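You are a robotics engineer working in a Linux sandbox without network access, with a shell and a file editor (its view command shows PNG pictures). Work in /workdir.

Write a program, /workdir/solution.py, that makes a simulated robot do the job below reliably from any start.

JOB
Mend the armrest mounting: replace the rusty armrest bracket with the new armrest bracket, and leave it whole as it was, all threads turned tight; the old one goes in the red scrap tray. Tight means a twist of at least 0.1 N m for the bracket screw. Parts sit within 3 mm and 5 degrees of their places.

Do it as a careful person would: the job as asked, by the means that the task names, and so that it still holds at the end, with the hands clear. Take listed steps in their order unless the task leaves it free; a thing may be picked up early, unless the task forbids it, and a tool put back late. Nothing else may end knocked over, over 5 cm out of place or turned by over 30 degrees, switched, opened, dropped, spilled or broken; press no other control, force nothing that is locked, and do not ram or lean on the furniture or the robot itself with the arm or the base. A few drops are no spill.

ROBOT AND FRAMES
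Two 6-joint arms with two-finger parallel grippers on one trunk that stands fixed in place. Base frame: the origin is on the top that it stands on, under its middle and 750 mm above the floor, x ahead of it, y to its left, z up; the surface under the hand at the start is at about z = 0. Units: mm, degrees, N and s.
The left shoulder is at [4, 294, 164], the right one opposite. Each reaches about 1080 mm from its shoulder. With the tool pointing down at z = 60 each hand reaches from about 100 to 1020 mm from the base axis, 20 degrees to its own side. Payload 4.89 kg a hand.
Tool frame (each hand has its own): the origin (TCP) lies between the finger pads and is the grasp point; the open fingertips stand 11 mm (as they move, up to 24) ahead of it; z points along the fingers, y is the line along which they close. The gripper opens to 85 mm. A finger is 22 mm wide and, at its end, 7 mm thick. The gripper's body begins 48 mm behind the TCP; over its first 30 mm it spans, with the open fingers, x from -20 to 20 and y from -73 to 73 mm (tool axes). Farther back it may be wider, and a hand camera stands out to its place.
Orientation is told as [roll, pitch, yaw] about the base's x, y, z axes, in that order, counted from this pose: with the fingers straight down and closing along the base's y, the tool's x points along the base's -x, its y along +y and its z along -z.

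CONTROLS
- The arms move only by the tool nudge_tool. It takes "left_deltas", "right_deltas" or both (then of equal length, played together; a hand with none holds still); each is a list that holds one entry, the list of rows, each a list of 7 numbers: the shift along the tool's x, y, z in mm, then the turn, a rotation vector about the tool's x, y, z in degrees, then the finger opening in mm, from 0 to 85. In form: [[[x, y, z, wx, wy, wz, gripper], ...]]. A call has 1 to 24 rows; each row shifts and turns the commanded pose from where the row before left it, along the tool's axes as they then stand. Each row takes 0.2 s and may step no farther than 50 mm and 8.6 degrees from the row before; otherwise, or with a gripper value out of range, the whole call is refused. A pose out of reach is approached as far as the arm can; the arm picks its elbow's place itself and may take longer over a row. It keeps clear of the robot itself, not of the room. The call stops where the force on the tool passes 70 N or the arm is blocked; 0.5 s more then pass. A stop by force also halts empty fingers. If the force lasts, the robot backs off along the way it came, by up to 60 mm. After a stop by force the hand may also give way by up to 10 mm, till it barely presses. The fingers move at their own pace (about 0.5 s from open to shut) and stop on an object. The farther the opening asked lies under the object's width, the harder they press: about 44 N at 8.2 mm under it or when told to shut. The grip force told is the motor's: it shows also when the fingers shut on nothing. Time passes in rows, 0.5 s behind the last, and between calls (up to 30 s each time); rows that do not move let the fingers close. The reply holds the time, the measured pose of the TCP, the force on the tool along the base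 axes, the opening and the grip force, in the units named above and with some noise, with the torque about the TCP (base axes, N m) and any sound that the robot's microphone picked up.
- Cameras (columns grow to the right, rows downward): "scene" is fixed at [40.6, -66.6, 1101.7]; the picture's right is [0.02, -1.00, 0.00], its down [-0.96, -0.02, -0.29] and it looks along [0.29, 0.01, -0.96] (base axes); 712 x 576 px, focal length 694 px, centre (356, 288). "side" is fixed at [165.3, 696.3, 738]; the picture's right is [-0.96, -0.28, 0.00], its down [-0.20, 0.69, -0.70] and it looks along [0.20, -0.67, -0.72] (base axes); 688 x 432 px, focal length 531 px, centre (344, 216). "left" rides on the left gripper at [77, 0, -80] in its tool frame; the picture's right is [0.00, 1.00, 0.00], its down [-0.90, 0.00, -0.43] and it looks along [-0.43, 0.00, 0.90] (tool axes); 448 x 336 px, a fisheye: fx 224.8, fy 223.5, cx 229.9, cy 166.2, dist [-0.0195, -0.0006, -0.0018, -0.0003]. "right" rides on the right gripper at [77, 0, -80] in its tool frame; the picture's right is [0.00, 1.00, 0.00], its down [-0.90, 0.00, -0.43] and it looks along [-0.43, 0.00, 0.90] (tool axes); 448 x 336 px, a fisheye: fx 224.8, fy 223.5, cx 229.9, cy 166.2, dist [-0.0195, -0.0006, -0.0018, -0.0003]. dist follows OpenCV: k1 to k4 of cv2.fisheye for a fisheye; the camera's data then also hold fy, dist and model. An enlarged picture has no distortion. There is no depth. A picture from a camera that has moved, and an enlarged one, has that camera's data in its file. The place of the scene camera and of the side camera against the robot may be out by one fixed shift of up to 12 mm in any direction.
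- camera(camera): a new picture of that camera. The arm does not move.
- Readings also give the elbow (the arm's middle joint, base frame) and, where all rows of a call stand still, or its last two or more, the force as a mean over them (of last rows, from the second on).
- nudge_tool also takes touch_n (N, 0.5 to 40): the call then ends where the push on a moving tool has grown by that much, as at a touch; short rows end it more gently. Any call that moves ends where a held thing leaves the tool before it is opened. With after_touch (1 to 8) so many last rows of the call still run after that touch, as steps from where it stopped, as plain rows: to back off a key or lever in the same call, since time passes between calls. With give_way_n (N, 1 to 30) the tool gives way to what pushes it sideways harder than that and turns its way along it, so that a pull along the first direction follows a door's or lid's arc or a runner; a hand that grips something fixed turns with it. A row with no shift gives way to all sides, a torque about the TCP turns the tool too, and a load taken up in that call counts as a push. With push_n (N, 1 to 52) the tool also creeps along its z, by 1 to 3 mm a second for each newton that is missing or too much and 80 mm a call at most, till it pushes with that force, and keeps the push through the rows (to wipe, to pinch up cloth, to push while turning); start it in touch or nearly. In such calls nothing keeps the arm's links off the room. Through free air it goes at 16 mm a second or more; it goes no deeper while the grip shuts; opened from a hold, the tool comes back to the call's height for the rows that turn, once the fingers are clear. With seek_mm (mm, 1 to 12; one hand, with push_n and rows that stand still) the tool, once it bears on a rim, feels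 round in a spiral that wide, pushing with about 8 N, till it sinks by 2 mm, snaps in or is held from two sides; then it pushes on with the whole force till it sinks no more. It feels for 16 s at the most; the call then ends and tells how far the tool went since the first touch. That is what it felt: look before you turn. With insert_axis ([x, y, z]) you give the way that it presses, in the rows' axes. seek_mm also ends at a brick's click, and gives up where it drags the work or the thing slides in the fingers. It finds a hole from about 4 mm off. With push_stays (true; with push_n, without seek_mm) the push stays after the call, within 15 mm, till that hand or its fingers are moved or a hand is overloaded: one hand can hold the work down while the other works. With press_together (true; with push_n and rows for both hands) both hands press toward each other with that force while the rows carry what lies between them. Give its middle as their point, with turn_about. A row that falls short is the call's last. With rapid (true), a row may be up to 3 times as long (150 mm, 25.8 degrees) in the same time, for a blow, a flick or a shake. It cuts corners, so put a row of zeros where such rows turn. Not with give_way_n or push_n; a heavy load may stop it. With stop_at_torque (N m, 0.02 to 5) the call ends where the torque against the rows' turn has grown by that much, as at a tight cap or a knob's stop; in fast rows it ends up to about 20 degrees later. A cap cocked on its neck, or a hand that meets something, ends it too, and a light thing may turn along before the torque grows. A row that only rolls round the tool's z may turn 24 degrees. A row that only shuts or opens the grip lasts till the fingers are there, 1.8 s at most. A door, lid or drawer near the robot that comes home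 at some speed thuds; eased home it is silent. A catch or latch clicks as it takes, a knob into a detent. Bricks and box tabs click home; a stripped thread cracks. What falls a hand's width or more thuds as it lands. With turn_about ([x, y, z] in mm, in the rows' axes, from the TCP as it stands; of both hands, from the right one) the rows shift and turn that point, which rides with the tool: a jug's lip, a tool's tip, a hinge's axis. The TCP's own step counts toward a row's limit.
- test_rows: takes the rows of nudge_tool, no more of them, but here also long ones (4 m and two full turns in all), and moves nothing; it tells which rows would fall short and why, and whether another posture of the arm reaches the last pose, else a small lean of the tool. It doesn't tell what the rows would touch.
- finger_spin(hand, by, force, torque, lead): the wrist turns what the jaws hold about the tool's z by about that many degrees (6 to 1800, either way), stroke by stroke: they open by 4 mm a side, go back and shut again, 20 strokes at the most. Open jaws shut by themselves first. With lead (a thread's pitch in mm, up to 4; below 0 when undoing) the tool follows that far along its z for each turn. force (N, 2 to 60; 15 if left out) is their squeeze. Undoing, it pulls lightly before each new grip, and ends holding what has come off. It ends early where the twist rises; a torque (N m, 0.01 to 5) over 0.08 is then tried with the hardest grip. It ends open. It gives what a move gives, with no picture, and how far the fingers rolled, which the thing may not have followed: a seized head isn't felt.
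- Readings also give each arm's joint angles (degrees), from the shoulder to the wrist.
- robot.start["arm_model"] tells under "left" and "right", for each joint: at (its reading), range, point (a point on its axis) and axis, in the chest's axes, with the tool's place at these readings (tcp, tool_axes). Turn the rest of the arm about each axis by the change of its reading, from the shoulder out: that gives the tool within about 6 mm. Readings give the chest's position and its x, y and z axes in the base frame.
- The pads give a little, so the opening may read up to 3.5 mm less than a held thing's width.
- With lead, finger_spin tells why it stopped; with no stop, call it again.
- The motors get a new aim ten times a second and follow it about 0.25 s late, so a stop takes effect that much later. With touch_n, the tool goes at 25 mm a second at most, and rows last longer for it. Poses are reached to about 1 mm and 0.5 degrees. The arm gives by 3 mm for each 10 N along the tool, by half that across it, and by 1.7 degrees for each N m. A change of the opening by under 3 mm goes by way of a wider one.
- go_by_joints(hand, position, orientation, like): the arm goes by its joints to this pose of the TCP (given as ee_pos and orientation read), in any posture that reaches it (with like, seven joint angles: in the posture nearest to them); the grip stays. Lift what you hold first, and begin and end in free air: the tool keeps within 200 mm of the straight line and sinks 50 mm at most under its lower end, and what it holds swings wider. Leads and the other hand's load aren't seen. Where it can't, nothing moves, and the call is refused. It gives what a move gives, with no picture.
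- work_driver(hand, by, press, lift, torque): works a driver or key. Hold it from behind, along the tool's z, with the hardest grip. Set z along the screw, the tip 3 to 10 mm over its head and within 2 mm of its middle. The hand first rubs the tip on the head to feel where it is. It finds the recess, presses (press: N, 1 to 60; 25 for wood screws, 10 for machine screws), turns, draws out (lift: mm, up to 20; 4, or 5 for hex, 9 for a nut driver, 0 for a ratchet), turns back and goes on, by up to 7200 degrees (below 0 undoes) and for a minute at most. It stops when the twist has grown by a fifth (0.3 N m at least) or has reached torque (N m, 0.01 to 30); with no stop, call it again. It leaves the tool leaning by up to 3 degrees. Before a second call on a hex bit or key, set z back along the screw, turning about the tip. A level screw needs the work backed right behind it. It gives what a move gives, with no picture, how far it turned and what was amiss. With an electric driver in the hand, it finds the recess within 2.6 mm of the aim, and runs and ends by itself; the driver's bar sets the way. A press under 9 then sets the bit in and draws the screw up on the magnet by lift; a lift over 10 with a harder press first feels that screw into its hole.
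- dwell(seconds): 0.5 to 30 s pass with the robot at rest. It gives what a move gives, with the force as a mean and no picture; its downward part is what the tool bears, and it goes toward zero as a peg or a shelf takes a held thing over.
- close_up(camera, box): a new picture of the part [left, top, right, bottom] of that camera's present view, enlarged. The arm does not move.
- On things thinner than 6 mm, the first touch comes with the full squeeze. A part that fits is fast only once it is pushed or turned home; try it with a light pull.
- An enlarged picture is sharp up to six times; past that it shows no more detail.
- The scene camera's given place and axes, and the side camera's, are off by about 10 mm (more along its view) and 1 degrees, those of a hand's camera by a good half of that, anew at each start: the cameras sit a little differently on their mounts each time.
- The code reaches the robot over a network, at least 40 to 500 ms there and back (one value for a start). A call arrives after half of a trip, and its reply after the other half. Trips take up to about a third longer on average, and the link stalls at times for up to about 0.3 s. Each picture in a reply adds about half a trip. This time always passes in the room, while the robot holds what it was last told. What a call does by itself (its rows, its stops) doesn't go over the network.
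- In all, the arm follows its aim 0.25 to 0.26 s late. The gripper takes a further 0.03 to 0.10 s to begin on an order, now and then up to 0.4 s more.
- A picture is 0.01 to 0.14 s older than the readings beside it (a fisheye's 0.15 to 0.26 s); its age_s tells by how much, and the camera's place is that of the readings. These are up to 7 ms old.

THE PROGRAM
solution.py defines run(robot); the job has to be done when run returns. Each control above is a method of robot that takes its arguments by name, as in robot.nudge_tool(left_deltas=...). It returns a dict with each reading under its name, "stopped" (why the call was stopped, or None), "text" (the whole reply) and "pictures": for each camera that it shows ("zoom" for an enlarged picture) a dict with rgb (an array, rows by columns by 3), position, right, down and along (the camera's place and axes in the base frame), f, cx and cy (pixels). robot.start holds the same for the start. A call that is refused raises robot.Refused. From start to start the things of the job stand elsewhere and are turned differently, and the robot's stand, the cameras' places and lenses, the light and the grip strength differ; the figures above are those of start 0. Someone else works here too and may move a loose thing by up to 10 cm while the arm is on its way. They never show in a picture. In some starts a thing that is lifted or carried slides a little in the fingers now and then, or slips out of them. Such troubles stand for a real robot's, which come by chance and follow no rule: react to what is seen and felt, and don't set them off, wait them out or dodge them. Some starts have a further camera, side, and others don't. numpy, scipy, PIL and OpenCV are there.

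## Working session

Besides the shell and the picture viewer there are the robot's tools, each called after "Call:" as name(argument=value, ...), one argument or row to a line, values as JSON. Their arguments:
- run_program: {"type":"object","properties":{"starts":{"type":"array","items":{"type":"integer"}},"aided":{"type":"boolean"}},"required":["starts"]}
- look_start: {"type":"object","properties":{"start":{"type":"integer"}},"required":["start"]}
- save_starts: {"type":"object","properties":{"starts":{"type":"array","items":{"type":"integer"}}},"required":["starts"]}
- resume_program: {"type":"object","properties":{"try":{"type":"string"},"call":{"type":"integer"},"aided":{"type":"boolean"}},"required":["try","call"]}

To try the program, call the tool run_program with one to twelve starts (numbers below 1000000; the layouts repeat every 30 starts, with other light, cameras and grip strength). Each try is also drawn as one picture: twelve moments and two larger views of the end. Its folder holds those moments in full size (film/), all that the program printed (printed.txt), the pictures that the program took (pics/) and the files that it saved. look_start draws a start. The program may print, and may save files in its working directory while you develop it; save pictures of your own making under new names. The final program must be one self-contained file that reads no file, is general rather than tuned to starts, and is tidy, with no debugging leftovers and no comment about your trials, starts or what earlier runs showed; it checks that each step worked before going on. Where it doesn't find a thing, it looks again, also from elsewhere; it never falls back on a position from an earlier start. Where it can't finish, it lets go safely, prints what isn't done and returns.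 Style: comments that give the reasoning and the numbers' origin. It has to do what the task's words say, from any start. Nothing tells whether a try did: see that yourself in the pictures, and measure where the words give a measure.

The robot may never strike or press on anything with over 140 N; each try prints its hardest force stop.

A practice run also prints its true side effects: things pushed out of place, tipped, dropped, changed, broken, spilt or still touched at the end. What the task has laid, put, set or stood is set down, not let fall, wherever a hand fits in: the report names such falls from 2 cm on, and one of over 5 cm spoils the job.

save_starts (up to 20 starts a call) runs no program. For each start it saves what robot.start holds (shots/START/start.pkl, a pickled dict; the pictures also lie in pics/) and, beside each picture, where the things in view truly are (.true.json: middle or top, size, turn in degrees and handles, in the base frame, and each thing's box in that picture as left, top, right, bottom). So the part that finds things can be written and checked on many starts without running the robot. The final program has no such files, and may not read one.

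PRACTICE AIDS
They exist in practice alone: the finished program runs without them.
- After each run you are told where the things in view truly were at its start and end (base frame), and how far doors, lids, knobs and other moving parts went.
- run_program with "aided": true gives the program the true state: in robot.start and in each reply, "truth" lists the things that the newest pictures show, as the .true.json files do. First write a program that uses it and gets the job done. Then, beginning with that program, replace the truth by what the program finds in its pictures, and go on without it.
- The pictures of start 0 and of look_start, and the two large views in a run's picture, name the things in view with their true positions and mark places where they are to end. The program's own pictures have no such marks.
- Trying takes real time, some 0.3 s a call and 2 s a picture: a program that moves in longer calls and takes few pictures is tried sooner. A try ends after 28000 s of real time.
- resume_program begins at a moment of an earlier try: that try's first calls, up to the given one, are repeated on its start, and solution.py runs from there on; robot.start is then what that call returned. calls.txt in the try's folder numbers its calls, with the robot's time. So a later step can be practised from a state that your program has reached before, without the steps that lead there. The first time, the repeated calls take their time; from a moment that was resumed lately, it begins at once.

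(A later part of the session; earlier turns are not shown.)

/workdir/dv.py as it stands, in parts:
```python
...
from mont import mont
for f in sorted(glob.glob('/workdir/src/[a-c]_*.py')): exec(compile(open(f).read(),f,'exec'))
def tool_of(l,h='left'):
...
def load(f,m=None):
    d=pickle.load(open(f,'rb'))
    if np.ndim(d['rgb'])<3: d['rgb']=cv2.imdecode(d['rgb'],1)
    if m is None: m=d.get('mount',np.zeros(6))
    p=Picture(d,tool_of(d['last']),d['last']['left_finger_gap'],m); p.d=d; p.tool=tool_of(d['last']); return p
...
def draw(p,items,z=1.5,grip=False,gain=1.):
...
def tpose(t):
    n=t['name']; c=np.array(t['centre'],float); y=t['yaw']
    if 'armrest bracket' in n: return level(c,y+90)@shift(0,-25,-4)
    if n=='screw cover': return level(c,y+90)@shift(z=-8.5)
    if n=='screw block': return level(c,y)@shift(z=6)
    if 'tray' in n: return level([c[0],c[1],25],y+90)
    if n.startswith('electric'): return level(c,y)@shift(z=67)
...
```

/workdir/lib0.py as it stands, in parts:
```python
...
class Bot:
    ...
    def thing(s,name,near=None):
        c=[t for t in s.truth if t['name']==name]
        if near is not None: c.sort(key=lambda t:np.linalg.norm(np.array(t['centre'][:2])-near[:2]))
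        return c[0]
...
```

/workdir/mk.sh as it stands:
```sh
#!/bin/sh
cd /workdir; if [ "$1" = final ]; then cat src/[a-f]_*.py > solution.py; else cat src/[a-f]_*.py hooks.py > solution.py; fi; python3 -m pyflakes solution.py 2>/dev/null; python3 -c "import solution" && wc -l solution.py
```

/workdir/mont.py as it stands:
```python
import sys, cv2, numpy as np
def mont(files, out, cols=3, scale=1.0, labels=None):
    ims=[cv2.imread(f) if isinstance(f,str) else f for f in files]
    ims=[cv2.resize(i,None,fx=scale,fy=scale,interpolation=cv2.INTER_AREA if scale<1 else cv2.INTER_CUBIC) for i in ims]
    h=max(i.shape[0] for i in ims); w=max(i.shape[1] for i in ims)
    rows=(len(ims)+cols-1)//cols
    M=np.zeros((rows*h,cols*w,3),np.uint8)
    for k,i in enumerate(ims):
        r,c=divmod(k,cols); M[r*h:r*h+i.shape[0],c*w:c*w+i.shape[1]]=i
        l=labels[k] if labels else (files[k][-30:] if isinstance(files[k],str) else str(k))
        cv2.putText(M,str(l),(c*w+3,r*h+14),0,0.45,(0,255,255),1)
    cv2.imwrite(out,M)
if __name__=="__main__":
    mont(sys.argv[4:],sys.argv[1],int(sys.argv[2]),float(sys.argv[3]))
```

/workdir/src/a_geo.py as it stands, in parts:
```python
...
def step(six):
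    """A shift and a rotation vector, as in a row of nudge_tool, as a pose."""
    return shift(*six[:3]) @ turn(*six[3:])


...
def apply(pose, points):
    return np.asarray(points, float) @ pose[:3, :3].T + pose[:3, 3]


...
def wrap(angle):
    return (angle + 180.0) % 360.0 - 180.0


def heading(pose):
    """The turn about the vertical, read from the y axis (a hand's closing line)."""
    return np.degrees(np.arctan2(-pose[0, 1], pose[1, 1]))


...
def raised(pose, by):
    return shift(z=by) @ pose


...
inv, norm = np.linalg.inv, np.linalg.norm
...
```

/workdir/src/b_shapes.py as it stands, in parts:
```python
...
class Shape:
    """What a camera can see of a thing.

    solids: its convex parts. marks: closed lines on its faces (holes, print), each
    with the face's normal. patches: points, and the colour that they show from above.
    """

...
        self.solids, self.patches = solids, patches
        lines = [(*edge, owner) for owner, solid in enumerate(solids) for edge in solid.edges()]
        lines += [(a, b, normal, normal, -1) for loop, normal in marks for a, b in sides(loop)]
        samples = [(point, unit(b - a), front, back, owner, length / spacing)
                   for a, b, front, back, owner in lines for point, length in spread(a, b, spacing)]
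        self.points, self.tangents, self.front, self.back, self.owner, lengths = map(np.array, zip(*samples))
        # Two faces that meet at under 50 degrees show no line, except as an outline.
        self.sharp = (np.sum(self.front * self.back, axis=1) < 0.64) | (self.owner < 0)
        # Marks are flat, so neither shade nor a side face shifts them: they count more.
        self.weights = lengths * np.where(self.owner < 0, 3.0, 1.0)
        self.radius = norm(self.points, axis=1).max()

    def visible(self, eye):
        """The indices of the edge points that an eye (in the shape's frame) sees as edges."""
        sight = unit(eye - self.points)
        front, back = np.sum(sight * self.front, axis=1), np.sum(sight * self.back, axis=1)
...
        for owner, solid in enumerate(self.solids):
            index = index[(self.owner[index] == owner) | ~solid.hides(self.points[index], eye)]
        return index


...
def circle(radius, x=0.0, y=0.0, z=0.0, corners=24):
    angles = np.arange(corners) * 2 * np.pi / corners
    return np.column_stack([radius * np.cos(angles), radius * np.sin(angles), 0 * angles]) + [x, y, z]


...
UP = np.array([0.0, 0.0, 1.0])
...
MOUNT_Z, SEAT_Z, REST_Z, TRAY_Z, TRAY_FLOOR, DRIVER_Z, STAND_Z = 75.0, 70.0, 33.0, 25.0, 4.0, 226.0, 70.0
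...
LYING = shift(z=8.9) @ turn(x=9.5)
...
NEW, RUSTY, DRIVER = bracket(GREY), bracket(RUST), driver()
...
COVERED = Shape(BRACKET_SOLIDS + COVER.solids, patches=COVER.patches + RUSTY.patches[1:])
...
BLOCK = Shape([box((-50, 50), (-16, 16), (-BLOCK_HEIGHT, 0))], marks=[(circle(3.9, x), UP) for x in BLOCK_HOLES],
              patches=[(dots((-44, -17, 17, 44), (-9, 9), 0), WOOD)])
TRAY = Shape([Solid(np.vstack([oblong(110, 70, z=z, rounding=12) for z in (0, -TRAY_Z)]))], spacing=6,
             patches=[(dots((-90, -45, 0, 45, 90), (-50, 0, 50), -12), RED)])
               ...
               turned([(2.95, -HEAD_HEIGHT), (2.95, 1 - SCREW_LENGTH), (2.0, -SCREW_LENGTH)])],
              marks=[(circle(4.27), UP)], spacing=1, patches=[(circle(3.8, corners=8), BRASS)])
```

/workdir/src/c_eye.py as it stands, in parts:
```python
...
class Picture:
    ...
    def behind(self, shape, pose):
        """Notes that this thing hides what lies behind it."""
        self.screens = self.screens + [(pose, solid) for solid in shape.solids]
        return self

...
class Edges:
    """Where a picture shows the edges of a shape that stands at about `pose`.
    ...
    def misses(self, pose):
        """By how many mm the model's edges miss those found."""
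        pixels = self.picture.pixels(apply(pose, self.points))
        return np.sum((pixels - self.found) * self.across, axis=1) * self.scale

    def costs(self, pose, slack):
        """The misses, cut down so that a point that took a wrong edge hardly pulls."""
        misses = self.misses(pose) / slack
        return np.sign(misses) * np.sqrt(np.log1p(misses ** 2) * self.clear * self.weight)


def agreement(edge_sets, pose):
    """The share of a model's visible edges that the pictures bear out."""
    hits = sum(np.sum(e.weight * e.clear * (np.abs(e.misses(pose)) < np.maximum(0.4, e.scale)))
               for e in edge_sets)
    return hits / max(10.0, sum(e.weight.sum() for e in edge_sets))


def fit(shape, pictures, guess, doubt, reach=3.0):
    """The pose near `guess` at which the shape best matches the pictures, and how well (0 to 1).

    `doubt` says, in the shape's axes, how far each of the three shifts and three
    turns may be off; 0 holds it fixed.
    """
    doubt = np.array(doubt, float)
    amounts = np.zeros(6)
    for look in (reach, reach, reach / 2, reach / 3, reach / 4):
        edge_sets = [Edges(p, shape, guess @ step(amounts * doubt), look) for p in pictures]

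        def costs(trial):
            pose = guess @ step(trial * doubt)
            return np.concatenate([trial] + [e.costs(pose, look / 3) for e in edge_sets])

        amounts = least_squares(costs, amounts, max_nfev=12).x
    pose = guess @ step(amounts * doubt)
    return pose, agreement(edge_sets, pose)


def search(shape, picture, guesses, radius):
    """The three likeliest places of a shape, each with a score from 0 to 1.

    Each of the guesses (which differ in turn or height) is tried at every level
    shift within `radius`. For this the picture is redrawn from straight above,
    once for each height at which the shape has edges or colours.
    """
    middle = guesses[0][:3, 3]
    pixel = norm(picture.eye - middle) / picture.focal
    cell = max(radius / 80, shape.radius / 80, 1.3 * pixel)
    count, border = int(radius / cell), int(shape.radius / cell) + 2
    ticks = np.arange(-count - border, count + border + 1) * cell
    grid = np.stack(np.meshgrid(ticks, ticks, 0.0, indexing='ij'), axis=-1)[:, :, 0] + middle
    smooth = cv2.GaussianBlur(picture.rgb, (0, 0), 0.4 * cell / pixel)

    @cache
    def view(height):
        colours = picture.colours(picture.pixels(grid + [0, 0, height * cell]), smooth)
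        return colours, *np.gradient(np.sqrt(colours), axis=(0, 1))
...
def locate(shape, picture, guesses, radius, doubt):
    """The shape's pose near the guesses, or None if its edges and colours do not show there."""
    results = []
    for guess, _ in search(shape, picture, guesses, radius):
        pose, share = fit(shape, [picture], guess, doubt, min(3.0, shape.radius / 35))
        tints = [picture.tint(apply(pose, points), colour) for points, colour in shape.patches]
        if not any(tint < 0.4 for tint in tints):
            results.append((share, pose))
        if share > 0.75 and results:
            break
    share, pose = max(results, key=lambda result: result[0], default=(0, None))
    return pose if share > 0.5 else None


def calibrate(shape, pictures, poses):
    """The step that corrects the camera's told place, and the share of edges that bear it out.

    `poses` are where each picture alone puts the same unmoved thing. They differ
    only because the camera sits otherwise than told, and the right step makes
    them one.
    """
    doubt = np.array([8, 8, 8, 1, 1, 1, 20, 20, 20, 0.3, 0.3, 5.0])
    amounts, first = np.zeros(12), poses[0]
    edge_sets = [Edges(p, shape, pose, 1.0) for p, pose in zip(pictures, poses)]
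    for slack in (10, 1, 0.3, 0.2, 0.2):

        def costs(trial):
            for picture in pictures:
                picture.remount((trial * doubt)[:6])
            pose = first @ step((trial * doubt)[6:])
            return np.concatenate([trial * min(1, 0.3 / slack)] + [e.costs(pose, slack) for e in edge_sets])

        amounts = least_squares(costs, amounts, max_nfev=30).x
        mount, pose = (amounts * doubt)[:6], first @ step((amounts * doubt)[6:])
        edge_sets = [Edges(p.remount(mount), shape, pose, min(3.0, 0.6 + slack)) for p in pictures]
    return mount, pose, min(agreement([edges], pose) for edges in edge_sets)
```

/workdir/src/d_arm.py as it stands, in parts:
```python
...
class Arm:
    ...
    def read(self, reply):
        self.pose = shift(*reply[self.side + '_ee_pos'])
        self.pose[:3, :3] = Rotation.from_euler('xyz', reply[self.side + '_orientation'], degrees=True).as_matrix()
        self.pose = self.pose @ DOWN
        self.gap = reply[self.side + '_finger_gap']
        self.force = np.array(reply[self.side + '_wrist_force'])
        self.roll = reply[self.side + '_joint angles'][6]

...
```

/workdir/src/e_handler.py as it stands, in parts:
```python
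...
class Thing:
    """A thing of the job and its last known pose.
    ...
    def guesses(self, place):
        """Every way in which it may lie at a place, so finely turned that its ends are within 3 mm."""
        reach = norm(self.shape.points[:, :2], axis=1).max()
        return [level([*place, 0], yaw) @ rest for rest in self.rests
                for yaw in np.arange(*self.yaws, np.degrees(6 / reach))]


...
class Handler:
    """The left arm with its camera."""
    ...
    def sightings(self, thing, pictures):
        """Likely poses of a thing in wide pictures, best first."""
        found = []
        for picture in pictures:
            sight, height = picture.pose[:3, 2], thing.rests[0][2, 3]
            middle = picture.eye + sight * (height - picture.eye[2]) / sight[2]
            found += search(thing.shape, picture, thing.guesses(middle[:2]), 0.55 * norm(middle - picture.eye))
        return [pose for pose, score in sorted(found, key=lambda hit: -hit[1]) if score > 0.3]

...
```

```bash
cd /workdir; cat runs/024_start4/dev.txt | cut -c1-200; cat > pv.py <<'E'
"""pv.py run n n n ... : draws logged fits"""
import sys
from dv import *
def show(run,ns,cols=4,size=340,out='v/a.png'):
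    run=run if '/' in run else glob.glob('runs/'+run+'*')[0]
    LOG=pickle.load(open(run+'/log.pkl','rb')); ims=[]
    for n in ns:
        p=load(f'{run}/p{n:03d}.pkl'); it=[]
        for l in LOG:
            if l['n']==n:
                for T,nm in l['screens']:
                    if nm: p.behind(globals()[nm[0]],T)
                it.append((globals()[l['shape']],l['pose'] if l['pose'] is not None else l['guesses'][len(l['guesses'])//2]))
        ims.append(draw(p,it,size/max(p.rgb.shape)))
    mont(ims,out,cols,1,[str(n) for n in ns])
if __name__=='__main__': show(sys.argv[1],[int(a) for a in sys.argv[2:]])
E
```

```text
   p004 BLOCK OK [457.4 188.6  17.6] -90.0 [0.83] [1.0] err [-7.2 -1.4  5.6] tilt 0/3 cpu 0.1
   p005 BLOCK OK [457.5 188.7  17.5] -90.2 [0.72, 0.37, 0.43] [1.0] err [-7.2 -1.3  5.5] tilt 0/3 cpu 0.3
   p006 BLOCK OK [463.4 197.6  18.1] -89.7 [0.81] [1.0] err [-1.3  7.6  6.1] tilt 0/3 cpu 0.3
   p007 BLOCK OK [463.6 195.1  20.9] -90.1 [0.99] [1.0] err [-1.1  5.1  8.9] tilt 0/3 cpu 0.2
   p008 BLOCK OK [455.7 188.6  15.2] -89.9 [0.7, 0.35, 0.46] [1.0] err [-8.9 -1.4  3.2] tilt 0/3 cpu 0.3
   p009 BLOCK OK [465.6 181.1  16.9] -89.9 [0.83] [1.0] err [ 0.9 -8.9  4.9] tilt 0/3 cpu 0.3
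   p010 BLOCK OK [465.4 182.9  19.3] -90.0 [1.0] [1.0] err [ 0.7 -7.1  7.3] tilt 0/3 cpu 0.2
   p011 BLOCK OK [456.9 188.2  16.7] -90.0 [0.82] [1.0] err [-7.8 -1.8  4.7] tilt 0/3 cpu 0.2
   calib [ 0.6  4.3  8.6 -0.3  0.   0.1] [465.7 189.3  12.3] 0.87
done: the things found   [t 44, call 35]
   p012 COVERED OK [405.7   4.6  75. ] -0.1 [0.97] [1.0, 1.0] err [ 0.7 -0.4  0. ] tilt 0/0 cpu 0.1
   p013 COVER OK [405.3   4.3  74.8] -0.1 [1.0] [1.0] err [ 0.3 -0.7 -0.7] tilt 0/0 cpu 0.0
      > heard: pop t 67.8
      grip t 67.8 [405.2, 4.8, 100.5] [0.2, -0.2, -0.2] F [-1.1, 0.4, 0.3] T [0.0, -0.02, 0.01] gap 31.5 
   p014 COVER OK [ 443.7 -104.9   82.9] -0.0 [0.98] [1.0] err [ 0.7 -0.8 -0.6] tilt 0/0 cpu 0.3
      touch t 77.9 [445.4, -105.4, 95.6] [0.3, 0.1, -0.1] F [0.4, -0.9, -0.1] T [-0.03, -0.06, 0.0] gap 31.5 ose now lies on the row's line, as far along as the tool got
      release: off [ 0.3 -0.5 -0.  -0.  -0.1  0. ]
done: the cover taken off   [t 80, call 55]
   p015 DRIVER NONE [338.1 525.8 226. ] 63.8 [0.33, 0.21, 0.2] [1.0] err [ -1.9 -19.2   0. ] tilt None/0 cpu 0.4
   p017 DRIVER NONE [342.8 547.2 226. ] 63.8 [0.35, 0.34, 0.17] [1.0] err [2.8 2.2 0. ] tilt None/0 cpu 0.4
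   p018 DRIVER NONE [327.2 552.4 226. ] 38.2 [0.28, 0.32, 0.25] [0.5] err [-12.8   7.4   0. ] tilt None/0 cpu 0.4
   p020 DRIVER NONE [337.1 522.5 226. ] 63.8 [0.23, 0.2, 0.18] [1.0] err [ -2.9 -22.5   0. ] tilt None/0 cpu 0.4
   p021 DRIVER NONE [339.7 540.7 226. ] -77.2 [0.43, 0.25, 0.35] [0.8] err [-0.3 -4.3  0. ] tilt None/0 cpu 0.4
stopped: the electric driver was not found within reach   [t 138, call 94]
not done: the screws undone; screw 1 taken out; screw 2 taken out; screw 3 taken out; the rusty bracket in the tray; the new bracket on the pins; screw 1 put in; screw 2 put in; screw 3 put in; the sc
```

```bash
cd /workdir; python3 - <<'E'
s=open('src/c_eye.py').read()
s=s.replace("cell = max(radius / 80, shape.radius / 80, 1.3 * pixel)\n    count, border = int(radius / cell), int(shape.radius / cell) + 2",
"cell = max(radius / 80, shape.spacing / 2, 1.3 * pixel)\n    extent = max(np.abs(apply(guess, shape.points) - middle)[:, :2].max() for guess in guesses)\n    count, border = int(radius / cell), int(extent / cell) + 2")
s=s.replace("pose, share = fit(shape, [picture], guess, doubt, min(3.0, shape.radius / 35))","pose, share = fit(shape, picture, guess, doubt)")
a=s.index("def fit("); b=s.index("def search(")
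s=s[:a]+'''def fit(shape, picture, guess, doubt):
    """The pose near `guess` at which the shape best matches the picture, and how well (0 to 1).

    `doubt` says, in the shape's axes, how far each of the three shifts and three
    turns may be off; 0 holds it fixed.
    """
    doubt, amounts = np.array(doubt, float), np.zeros(6)
    for reach in shape.spacing / np.array([1, 1, 2, 3, 4]):
        edges = Edges(picture, shape, guess @ step(amounts * doubt), reach)
        amounts = least_squares(lambda trial: np.r_[trial, edges.costs(guess @ step(trial * doubt), reach / 3)],
                                amounts, max_nfev=12).x
    pose = guess @ step(amounts * doubt)
    return pose, edges.agreement(pose)


'''+s[b:]
a=s.index("def agreement("); b=s.index("def fit(")
s=s[:a].rstrip('\n')+'''

    def agreement(self, pose):
        """The share of the model's visible edges that the picture bears out."""
        hits = np.abs(self.misses(pose)) < np.maximum(0.4, self.scale)
        return np.sum(self.weight * self.clear * hits) / max(15.0, self.weight.sum())


'''+s[b:]
s=s.replace("min(agreement([edges], pose) for edges in edge_sets)","np.median([edges.agreement(pose) for edges in edge_sets])")
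open('src/c_eye.py','w').write(s)
s=open('src/b_shapes.py').read()
s=s.replace("self.solids, self.patches = solids, patches","self.solids, self.patches, self.spacing = solids, patches, spacing")
s=s.replace("        self.radius = norm(self.points, axis=1).max()\n","")
s=s.replace("marks=[(circle(4.27), UP)], spacing=1,","marks=[(circle(4.27), UP)], spacing=0.45,")
s=s.replace("patches: points, and the colour that they show from above.","patches: points, and the colour that they show from above.\n    spacing: the distance between its edge points, which also sets how finely it is searched for.")
open('src/b_shapes.py','w').write(s)
s=open('src/e_handler.py').read()
s=s.replace("np.degrees(6 / reach))]","min(6, np.degrees(6 / reach)))]")
s=s.replace('''            found += search(thing.shape, picture, thing.guesses(middle[:2]), 0.55 * norm(middle - picture.eye))
''','''            for pose, _ in search(thing.shape, picture, thing.guesses(middle[:2]), 0.55 * norm(middle - picture.eye)):
                found.append(search(thing.shape, picture, thing.guesses(pose[:2, 3]), 25)[0])
''')
open('src/e_handler.py','w').write(s)
s=open('dv.py').read()
s=s.replace("src/[a-c]_*.py","src/[a-f]_*.py")
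open('dv.py','w').write(s)
E
cat > t10.py <<'E'
from dv import *
import time
M=pickle.load(open('M20.pkl','rb'))
lying = [raised(LYING, z) for z in (SEAT_Z, 0)]
TH={'screw block':Thing('',BLOCK,[12],(-180,0)),'rusty armrest bracket':Thing('',COVERED,[75]),'armrest bracket':Thing('',NEW,[33]+lying),'red scrap tray':Thing('',TRAY,[25],(-90,90)),'electric cross screwdriver':Thing('',DRIVER,[226],(-90,90))}
for d in sorted(glob.glob('runs/020_start*')):
    TT=pickle.load(open(d+'/T.pkl','rb')); P=[load(f'{d}/s{k}.pkl',M[d]) for k in range(3)]; o=[]
    for key,th in TH.items():
        t=time.time(); K=tpose(TT[key]); r=Handler.sightings(None,th,P); e=[norm(g[:3,3]-K[:3,3]) for g in r]
        o.append('%s e%2.0f y%3.0f n%d %.0fs|'%(key[:5],e[0],wrap(heading(r[0])-heading(K)),len(r),time.time()-t))
    print(d[-7:],*o)
E
python3 t10.py
```

```text
_start1 screw e 2 y  0 n9 1s| rusty e 2 y  1 n9 5s| armre e 1 y  1 n9 13s| red s e 5 y  0 n6 1s| elect e 1 y  1 n3 2s|
start10 screw e 1 y  0 n9 1s| rusty e 2 y  1 n8 4s| armre e 1 y  0 n9 12s| red s e 2 y  0 n3 1s| elect e 1 y -3 n3 2s|
start11 screw e 0 y  0 n9 1s| rusty e 1 y  1 n8 5s| armre e 1 y  2 n9 12s| red s e 2 y  1 n5 1s| elect e 1 y  2 n3 2s|
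start12 screw e 2 y  0 n9 1s| rusty e 2 y  1 n8 4s| armre e 2 y -0 n9 13s| red s e 4 y  0 n6 1s| elect e 1 y-93 n3 2s|
start14 screw e 1 y  0 n9 1s| rusty e 1 y  1 n9 4s| armre e 1 y -2 n9 14s| red s e 1 y -1 n6 2s| elect e 1 y -2 n3 2s|
start16 screw e 1 y  0 n9 1s| rusty e 0 y  1 n8 5s| armre e 0 y  1 n9 14s| red s e 3 y -0 n6 1s| elect e 1 y  4 n3 2s|
_start3 screw e 1 y  0 n9 1s| rusty e 1 y  1 n9 5s| armre e 1 y  0 n9 13s| red s e 3 y  1 n5 1s| elect e 1 y -1 n3 2s|
_start4 screw e 1 y  0 n9 1s| rusty e 1 y  1 n9 4s| armre e 2 y  0 n9 10s| red s e 2 y  1 n6 1s| elect e 2 y  5 n3 2s|
_start5 screw e 1 y  0 n9 1s| rusty e 1 y  1 n8 4s| armre e 1 y -0 n9 11s| red s e 3 y  1 n6 1s| elect e 1 y  2 n3 2s|
_start6 screw e 1 y  0 n9 1s| rusty e 0 y  1 n9 4s| armre e 0 y -1 n9 11s| red s e 2 y  1 n6 1s| elect e 1 y-89 n3 2s|
_start7 screw e 2 y  0 n9 1s| rusty e 1 y  1 n9 4s| armre e 1 y  1 n9 13s| red s e 5 y  3 n6 1s| elect e 2 y -3 n3 2s|
_start9 screw e 1 y  0 n9 1s| rusty e 1 y  1 n8 4s| armre e 2 y  1 n9 10s| red s e 3 y  0 n6 1s| elect e 2 y  0 n3 2s|
```

```bash
cd /workdir; ls; wc -l src/*.py hooks.py; cat mk.sh; cat src/a_geo.py src/b_shapes.py
```

```text
M.pkl
M20.pkl
dv.py
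e1.py
e2.py
e3.py
e4.py
e5.py
e6.py
e7.py
hooks.py
layouts.pkl
lib0.py
mk.sh
mont.py
pics
pv.py
runs
shots
solution.py
src
start0
t1.py
t10.py
t2.py
t3.py
t4.py
t5.py
t6.py
t7.py
t8.py
t9.py
v
vis0.py
x1.py
x2.py
   92 src/a_geo.py
  178 src/b_shapes.py
  227 src/c_eye.py
  142 src/d_arm.py
  209 src/e_handler.py
  293 src/f_job.py
   84 hooks.py
 1225 total
#!/bin/sh
cd /workdir; if [ "$1" = final ]; then cat src/[a-f]_*.py > solution.py; else cat src/[a-f]_*.py hooks.py > solution.py; fi; python3 -m pyflakes solution.py 2>/dev/null; python3 -c "import solution" && wc -l solution.py
"""Replace the rusty armrest bracket of a seat by the new one.

Order of work: cover off, screws undone with the electric driver and stood in
their block, rusty bracket into the red tray, new bracket onto the pins, screws
in, driven home and tried for tightness, cover on.

The left hand does the work; the right one only pushes the driver's bar across.
Every place comes from the left hand's camera: a thing is found by its outline
and colours, then its edge model is fitted to the picture. The same fit tells
how a thing sits in the fingers, so a slide there is allowed for. Lengths are in
mm, angles in degrees, poses are 4 x 4 matrices in the base frame.
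"""
import re
from functools import cache

import cv2
import numpy as np
from scipy.optimize import least_squares
from scipy.spatial import ConvexHull
from scipy.spatial.transform import Rotation


class Trouble(Exception):
    """A step did not go as it should; it may be begun again with a new look."""


class Unfinished(Exception):
    """A step has failed too often, and the job cannot go on."""


# --------------------------------------------------------------------- poses

def shift(x=0.0, y=0.0, z=0.0):
    pose = np.eye(4)
    pose[:3, 3] = x, y, z
    return pose


def turn(x=0.0, y=0.0, z=0.0):
    """The turn by a rotation vector."""
    pose = np.eye(4)
    pose[:3, :3] = Rotation.from_rotvec([x, y, z], degrees=True).as_matrix()
    return pose


def step(six):
    """A shift and a rotation vector, as in a row of nudge_tool, as a pose."""
    return shift(*six[:3]) @ turn(*six[3:])


def between(first, second):
    """The step that leads from one pose to another, in the axes of the first."""
    change = inv(first) @ second
    return np.r_[change[:3, 3], Rotation.from_matrix(change[:3, :3]).as_rotvec(degrees=True)]


def apply(pose, points):
    return np.asarray(points, float) @ pose[:3, :3].T + pose[:3, 3]


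def unit(vectors):
    return vectors / (norm(vectors, axis=-1, keepdims=True) + 1e-12)


def wrap(angle):
    return (angle + 180.0) % 360.0 - 180.0


def heading(pose):
    """The turn about the vertical, read from the y axis (a hand's closing line)."""
    return np.degrees(np.arctan2(-pose[0, 1], pose[1, 1]))


def lean(pose):
    """The angle between a thing's z axis and the vertical."""
    return np.degrees(np.arccos(np.clip(pose[2, 2], -1, 1)))


def level(point, yaw=0.0):
    return shift(*point) @ turn(z=yaw)


def raised(pose, by):
    return shift(z=by) @ pose


def at_height(pose, z):
    return raised(pose, z - pose[2, 3])


inv, norm = np.linalg.inv, np.linalg.norm
DOWN = turn(y=180)  # the tool's axes at the orientation [0, 0, 0]


# -------------------------------------------------------------------- shapes

class Solid:
    """A convex body, given by its corners."""

    def __init__(self, corners):
        self.hull = ConvexHull(corners)
        self.planes = np.unique(self.hull.equations.round(6), axis=0)

    def hides(self, points, eye):
        """For which points the line of sight to the eye passes through this body."""
        sight = eye - points
        height = (points + 0.3 * unit(sight)) @ self.planes[:, :3].T + self.planes[:, 3]
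        rate = sight @ self.planes[:, :3].T + 1e-9
        enters = np.where(rate < 0, -height / rate, 0).max(axis=-1)
        leaves = np.where(rate > 0, -height / rate, 1).min(axis=-1)
        return np.maximum(enters, 0) < np.minimum(leaves, 1)

    def edges(self):
        """The two ends of each edge and the normals of the two faces that meet in it."""
        hull = self.hull
        for face, neighbours in enumerate(hull.neighbors):
            for corner, other in enumerate(neighbours):
                normals = hull.equations[[face, other], :3]
                if other > face and normals[0] @ normals[1] < 0.9999:
                    yield (*hull.points[np.delete(hull.simplices[face], corner)], *normals)


class Shape:
    """What a camera can see of a thing.

    solids: its convex parts. marks: closed lines on its faces (holes, print), each
    with the face's normal. patches: points, and the colour that they show from above.
    spacing: the distance between its edge points, which also sets how finely it is searched for.
    """

    def __init__(self, solids, marks=(), patches=(), spacing=3.0):
        self.solids, self.patches, self.spacing = solids, patches, spacing
        lines = [(*edge, owner) for owner, solid in enumerate(solids) for edge in solid.edges()]
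        lines += [(a, b, normal, normal, -1) for loop, normal in marks for a, b in sides(loop)]
        samples = [(point, unit(b - a), front, back, owner, length / spacing)
                   for a, b, front, back, owner in lines for point, length in spread(a, b, spacing)]
        self.points, self.tangents, self.front, self.back, self.owner, lengths = map(np.array, zip(*samples))
        # Two faces that meet at under 50 degrees show no line, except as an outline.
        self.sharp = (np.sum(self.front * self.back, axis=1) < 0.64) | (self.owner < 0)
        # Marks are flat, so neither shade nor a side face shifts them: they count more.
        self.weights = lengths * np.where(self.owner < 0, 3.0, 1.0)

    def visible(self, eye):
        """The indices of the edge points that an eye (in the shape's frame) sees as edges."""
        sight = unit(eye - self.points)
        front, back = np.sum(sight * self.front, axis=1), np.sum(sight * self.back, axis=1)
        index = np.flatnonzero((front * back < 0) | (self.sharp & (np.minimum(front, back) > 0.1)))
        for owner, solid in enumerate(self.solids):
            index = index[(self.owner[index] == owner) | ~solid.hides(self.points[index], eye)]
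        return index


def sides(loop):
    return zip(loop, np.roll(loop, -1, axis=0))


def spread(a, b, spacing):
    """Points along a line, each with the length that it stands for."""
    count = max(1, round(norm(b - a) / spacing))
    return [(a + (b - a) * (k + 0.5) / count, norm(b - a) / count) for k in range(count)]


def circle(radius, x=0.0, y=0.0, z=0.0, corners=24):
    angles = np.arange(corners) * 2 * np.pi / corners
    return np.column_stack([radius * np.cos(angles), radius * np.sin(angles), 0 * angles]) + [x, y, z]


def oblong(half_x, half_y, y=0.0, z=0.0, rounding=0.0):
    quarters = circle(rounding, corners=12)
    loop = []
    for k, (sx, sy) in enumerate(((1, 1), (-1, 1), (-1, -1), (1, -1))):
        arc = quarters[np.arange(3 * k, 3 * k + 4) % 12] if rounding else quarters[:1]
        loop.append(arc + [sx * (half_x - rounding), y + sy * (half_y - rounding), z])
    return np.vstack(loop)


def box(xs, ys, zs):
    return Solid([(x, y, z) for x in xs for y in ys for z in zs])


def turned(profile, x=0.0):
    """A round body from (radius, z) pairs."""
    return Solid(np.vstack([circle(radius, x, 0, z) for radius, z in profile]))


def dots(xs, ys, z):
    return np.array([(x, y, z) for x in xs for y in ys], float)


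def fingertip(gap):
    """How far the fingertips stand ahead of the TCP; they swing on links 57 mm long."""
    return 24.3 - 57 + np.sqrt(57 ** 2 - (gap / 2 - 5.5) ** 2)


def gripper_solids(gap):
    """The parts of the gripper that can get in its own camera's way, in the tool frame."""
    tip, inner = fingertip(gap), gap / 2
    solids = [box((-38, 38), (-45, 45), (-120, -55))]
    for side in (-1, 1):
        solids.append(box((-11.5, 11.5), (side * (inner + 0.6), side * (inner + 15)), (tip - 40, tip + 0.5)))
        knuckle = dots((-20, 20), (side * (inner + 8), side * (inner + 34)), tip - 34)
        solids.append(Solid(np.vstack([knuckle, dots((-21, 21), (side * 4, side * 70), -70)])))
    return solids


# Colours, as ranges of red/green and of blue/green that hold under any light.
GREY = ((0.85, 1.12), (0.88, 1.3))
WOOD = ((1.08, 1.45), (0.55, 0.85))
RUST = ((1.3, 2.6), (0.6, 1.1))
RED = ((1.9, 20.0), (0.7, 1.5))
GREEN = ((0.02, 0.6), (0.2, 0.9))
YELLOW = ((1.1, 1.7), (0.01, 0.4))
BRASS = ((0.98, 1.3), (0.3, 0.68))

# The parts' sizes, measured in calibrated close pictures. A bracket's frame lies
# in its middle hole on top of the plate, x along the holes, y toward the socket.
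# The "mount" is the frame of a bracket that sits on the seat. The cover's frame
# lies in its open underside, that of any other thing in the middle of its top.
UP = np.array([0.0, 0.0, 1.0])
SCREW_HOLES, PIN_HOLES, BLOCK_HOLES = (-66.0, 0.0, 66.0), (-33.0, 33.0), (-34.0, 0.0, 34.0)
PLATE, PIN_TOP, COVER_HEIGHT, BLOCK_HEIGHT, BLOCK_BORE = 5.0, 11.0, 17.0, 12.0, 7.5
SCREW_LENGTH, HEAD_HEIGHT, THREAD = 15.0, 4.0, 6.0  # THREAD: how far a screw turns in
SOCKET_Y, SOCKET_TOP, SOCKET_BOTTOM = 61.0, 25.0, -17.0
DRIVER_LENGTH, BAR_DEPTH, STAND_BORE = 220.0, 118.0, 64.0
# Heights over the table.
MOUNT_Z, SEAT_Z, REST_Z, TRAY_Z, TRAY_FLOOR, DRIVER_Z, STAND_Z = 75.0, 70.0, 33.0, 25.0, 4.0, 226.0, 70.0
# On a flat top a bracket lies on its plate's far edge and its socket: 12 mm in 72.
LYING = shift(z=8.9) @ turn(x=9.5)

BRACKET_SOLIDS = [box((-88, 88), (-24, 24), (-PLATE, 0)), box((-24, 24), (24, 48), (-PLATE, 0)),
                  box((-24, 24), (48, 74), (SOCKET_BOTTOM, SOCKET_TOP))]


def bracket(colour):
    return Shape(BRACKET_SOLIDS, marks=[(circle(3.9, x), UP) for x in SCREW_HOLES + PIN_HOLES],
                 patches=[(dots(range(-70, 71, 20), (-19, 19), 0), colour),
                          (dots((-15, 0, 15), (30, 38), 0), colour)])


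def driver():
    """A yellow body with a black cross on top and a black pad on two sides, its nose and its shaft."""
    rings = [(5.5 * (1 - np.sin(a)), 5.5 * (1 - np.cos(a))) for a in np.radians([0, 30, 60, 85])]
    body = Solid(np.vstack([oblong(20.7 - inset, 20.7 - inset, z=z, rounding=5.51 - inset)
                            for inset, depth in rings for z in (0.3 - depth, depth - 108.3)]))
    cross = np.vstack([apply(turn(z=90 * k), [(5, -1, 0.4), (5, 1, 0.4), (1, 1, 0.4)]) for k in range(4)])
    pad = np.array([(21.1, 12.85, -30), (21.1, -12.85, -30), (21.1, -12.85, -102), (21.1, 12.85, -102)])
    return Shape([body, turned([(14, -108), (14, -124), (5, -134)]), turned([(3.2, -134), (3.2, -208)])],
                 marks=[(cross, UP)] + [(pad * [side, 1, 1], np.array([side, 0, 0])) for side in (-1, 1)],
                 patches=[(dots((-12, 12), (-12, 12), 0), YELLOW)])


NEW, RUSTY, DRIVER = bracket(GREY), bracket(RUST), driver()
COVER = Shape([box((-84, 84), (-16, 16), (0, COVER_HEIGHT))],
              patches=[(dots(range(-70, 71, 20), (-8, 8), COVER_HEIGHT), GREY)])
COVERED = Shape(BRACKET_SOLIDS + COVER.solids, patches=COVER.patches + RUSTY.patches[1:])
# The bare seat shows its two pins, and three threaded inserts in patches of bare wood.
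BARE = Shape([turned([(3, -PLATE), (3, PIN_TOP - 1.5), (1.8, PIN_TOP)], x) for x in PIN_HOLES],
             marks=[(circle(radius, x, z=-PLATE), UP) for x in SCREW_HOLES for radius in (3.6, 5.1)], spacing=2,
             patches=[(np.vstack([circle(8, x, z=-PLATE, corners=4) for x in SCREW_HOLES]), WOOD),
                      (dots((-45, -22, 22, 45), (-8, 8), -PLATE), GREY)])
BLOCK = Shape([box((-50, 50), (-16, 16), (-BLOCK_HEIGHT, 0))], marks=[(circle(3.9, x), UP) for x in BLOCK_HOLES],
              patches=[(dots((-44, -17, 17, 44), (-9, 9), 0), WOOD)])
TRAY = Shape([Solid(np.vstack([oblong(110, 70, z=z, rounding=12) for z in (0, -TRAY_Z)]))], spacing=6,
             patches=[(dots((-90, -45, 0, 45, 90), (-50, 0, 50), -12), RED)])
# The stand's frame lies in the electric driver's hole.
STAND = Shape([box((-53, 137), (-35, 35), (-STAND_Z, 0))], marks=[(circle(5.3), UP)], spacing=4,
              patches=[(dots((-40, -20, 20), (-22, 0, 22), 0), WOOD)])
SCREW = Shape([turned([(4.27, 0), (5.5, -1.3), (5.5, -HEAD_HEIGHT)]),
               turned([(2.95, -HEAD_HEIGHT), (2.95, 1 - SCREW_LENGTH), (2.0, -SCREW_LENGTH)])],
              marks=[(circle(4.27), UP)], spacing=0.45, patches=[(circle(3.8, corners=8), BRASS)])
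```

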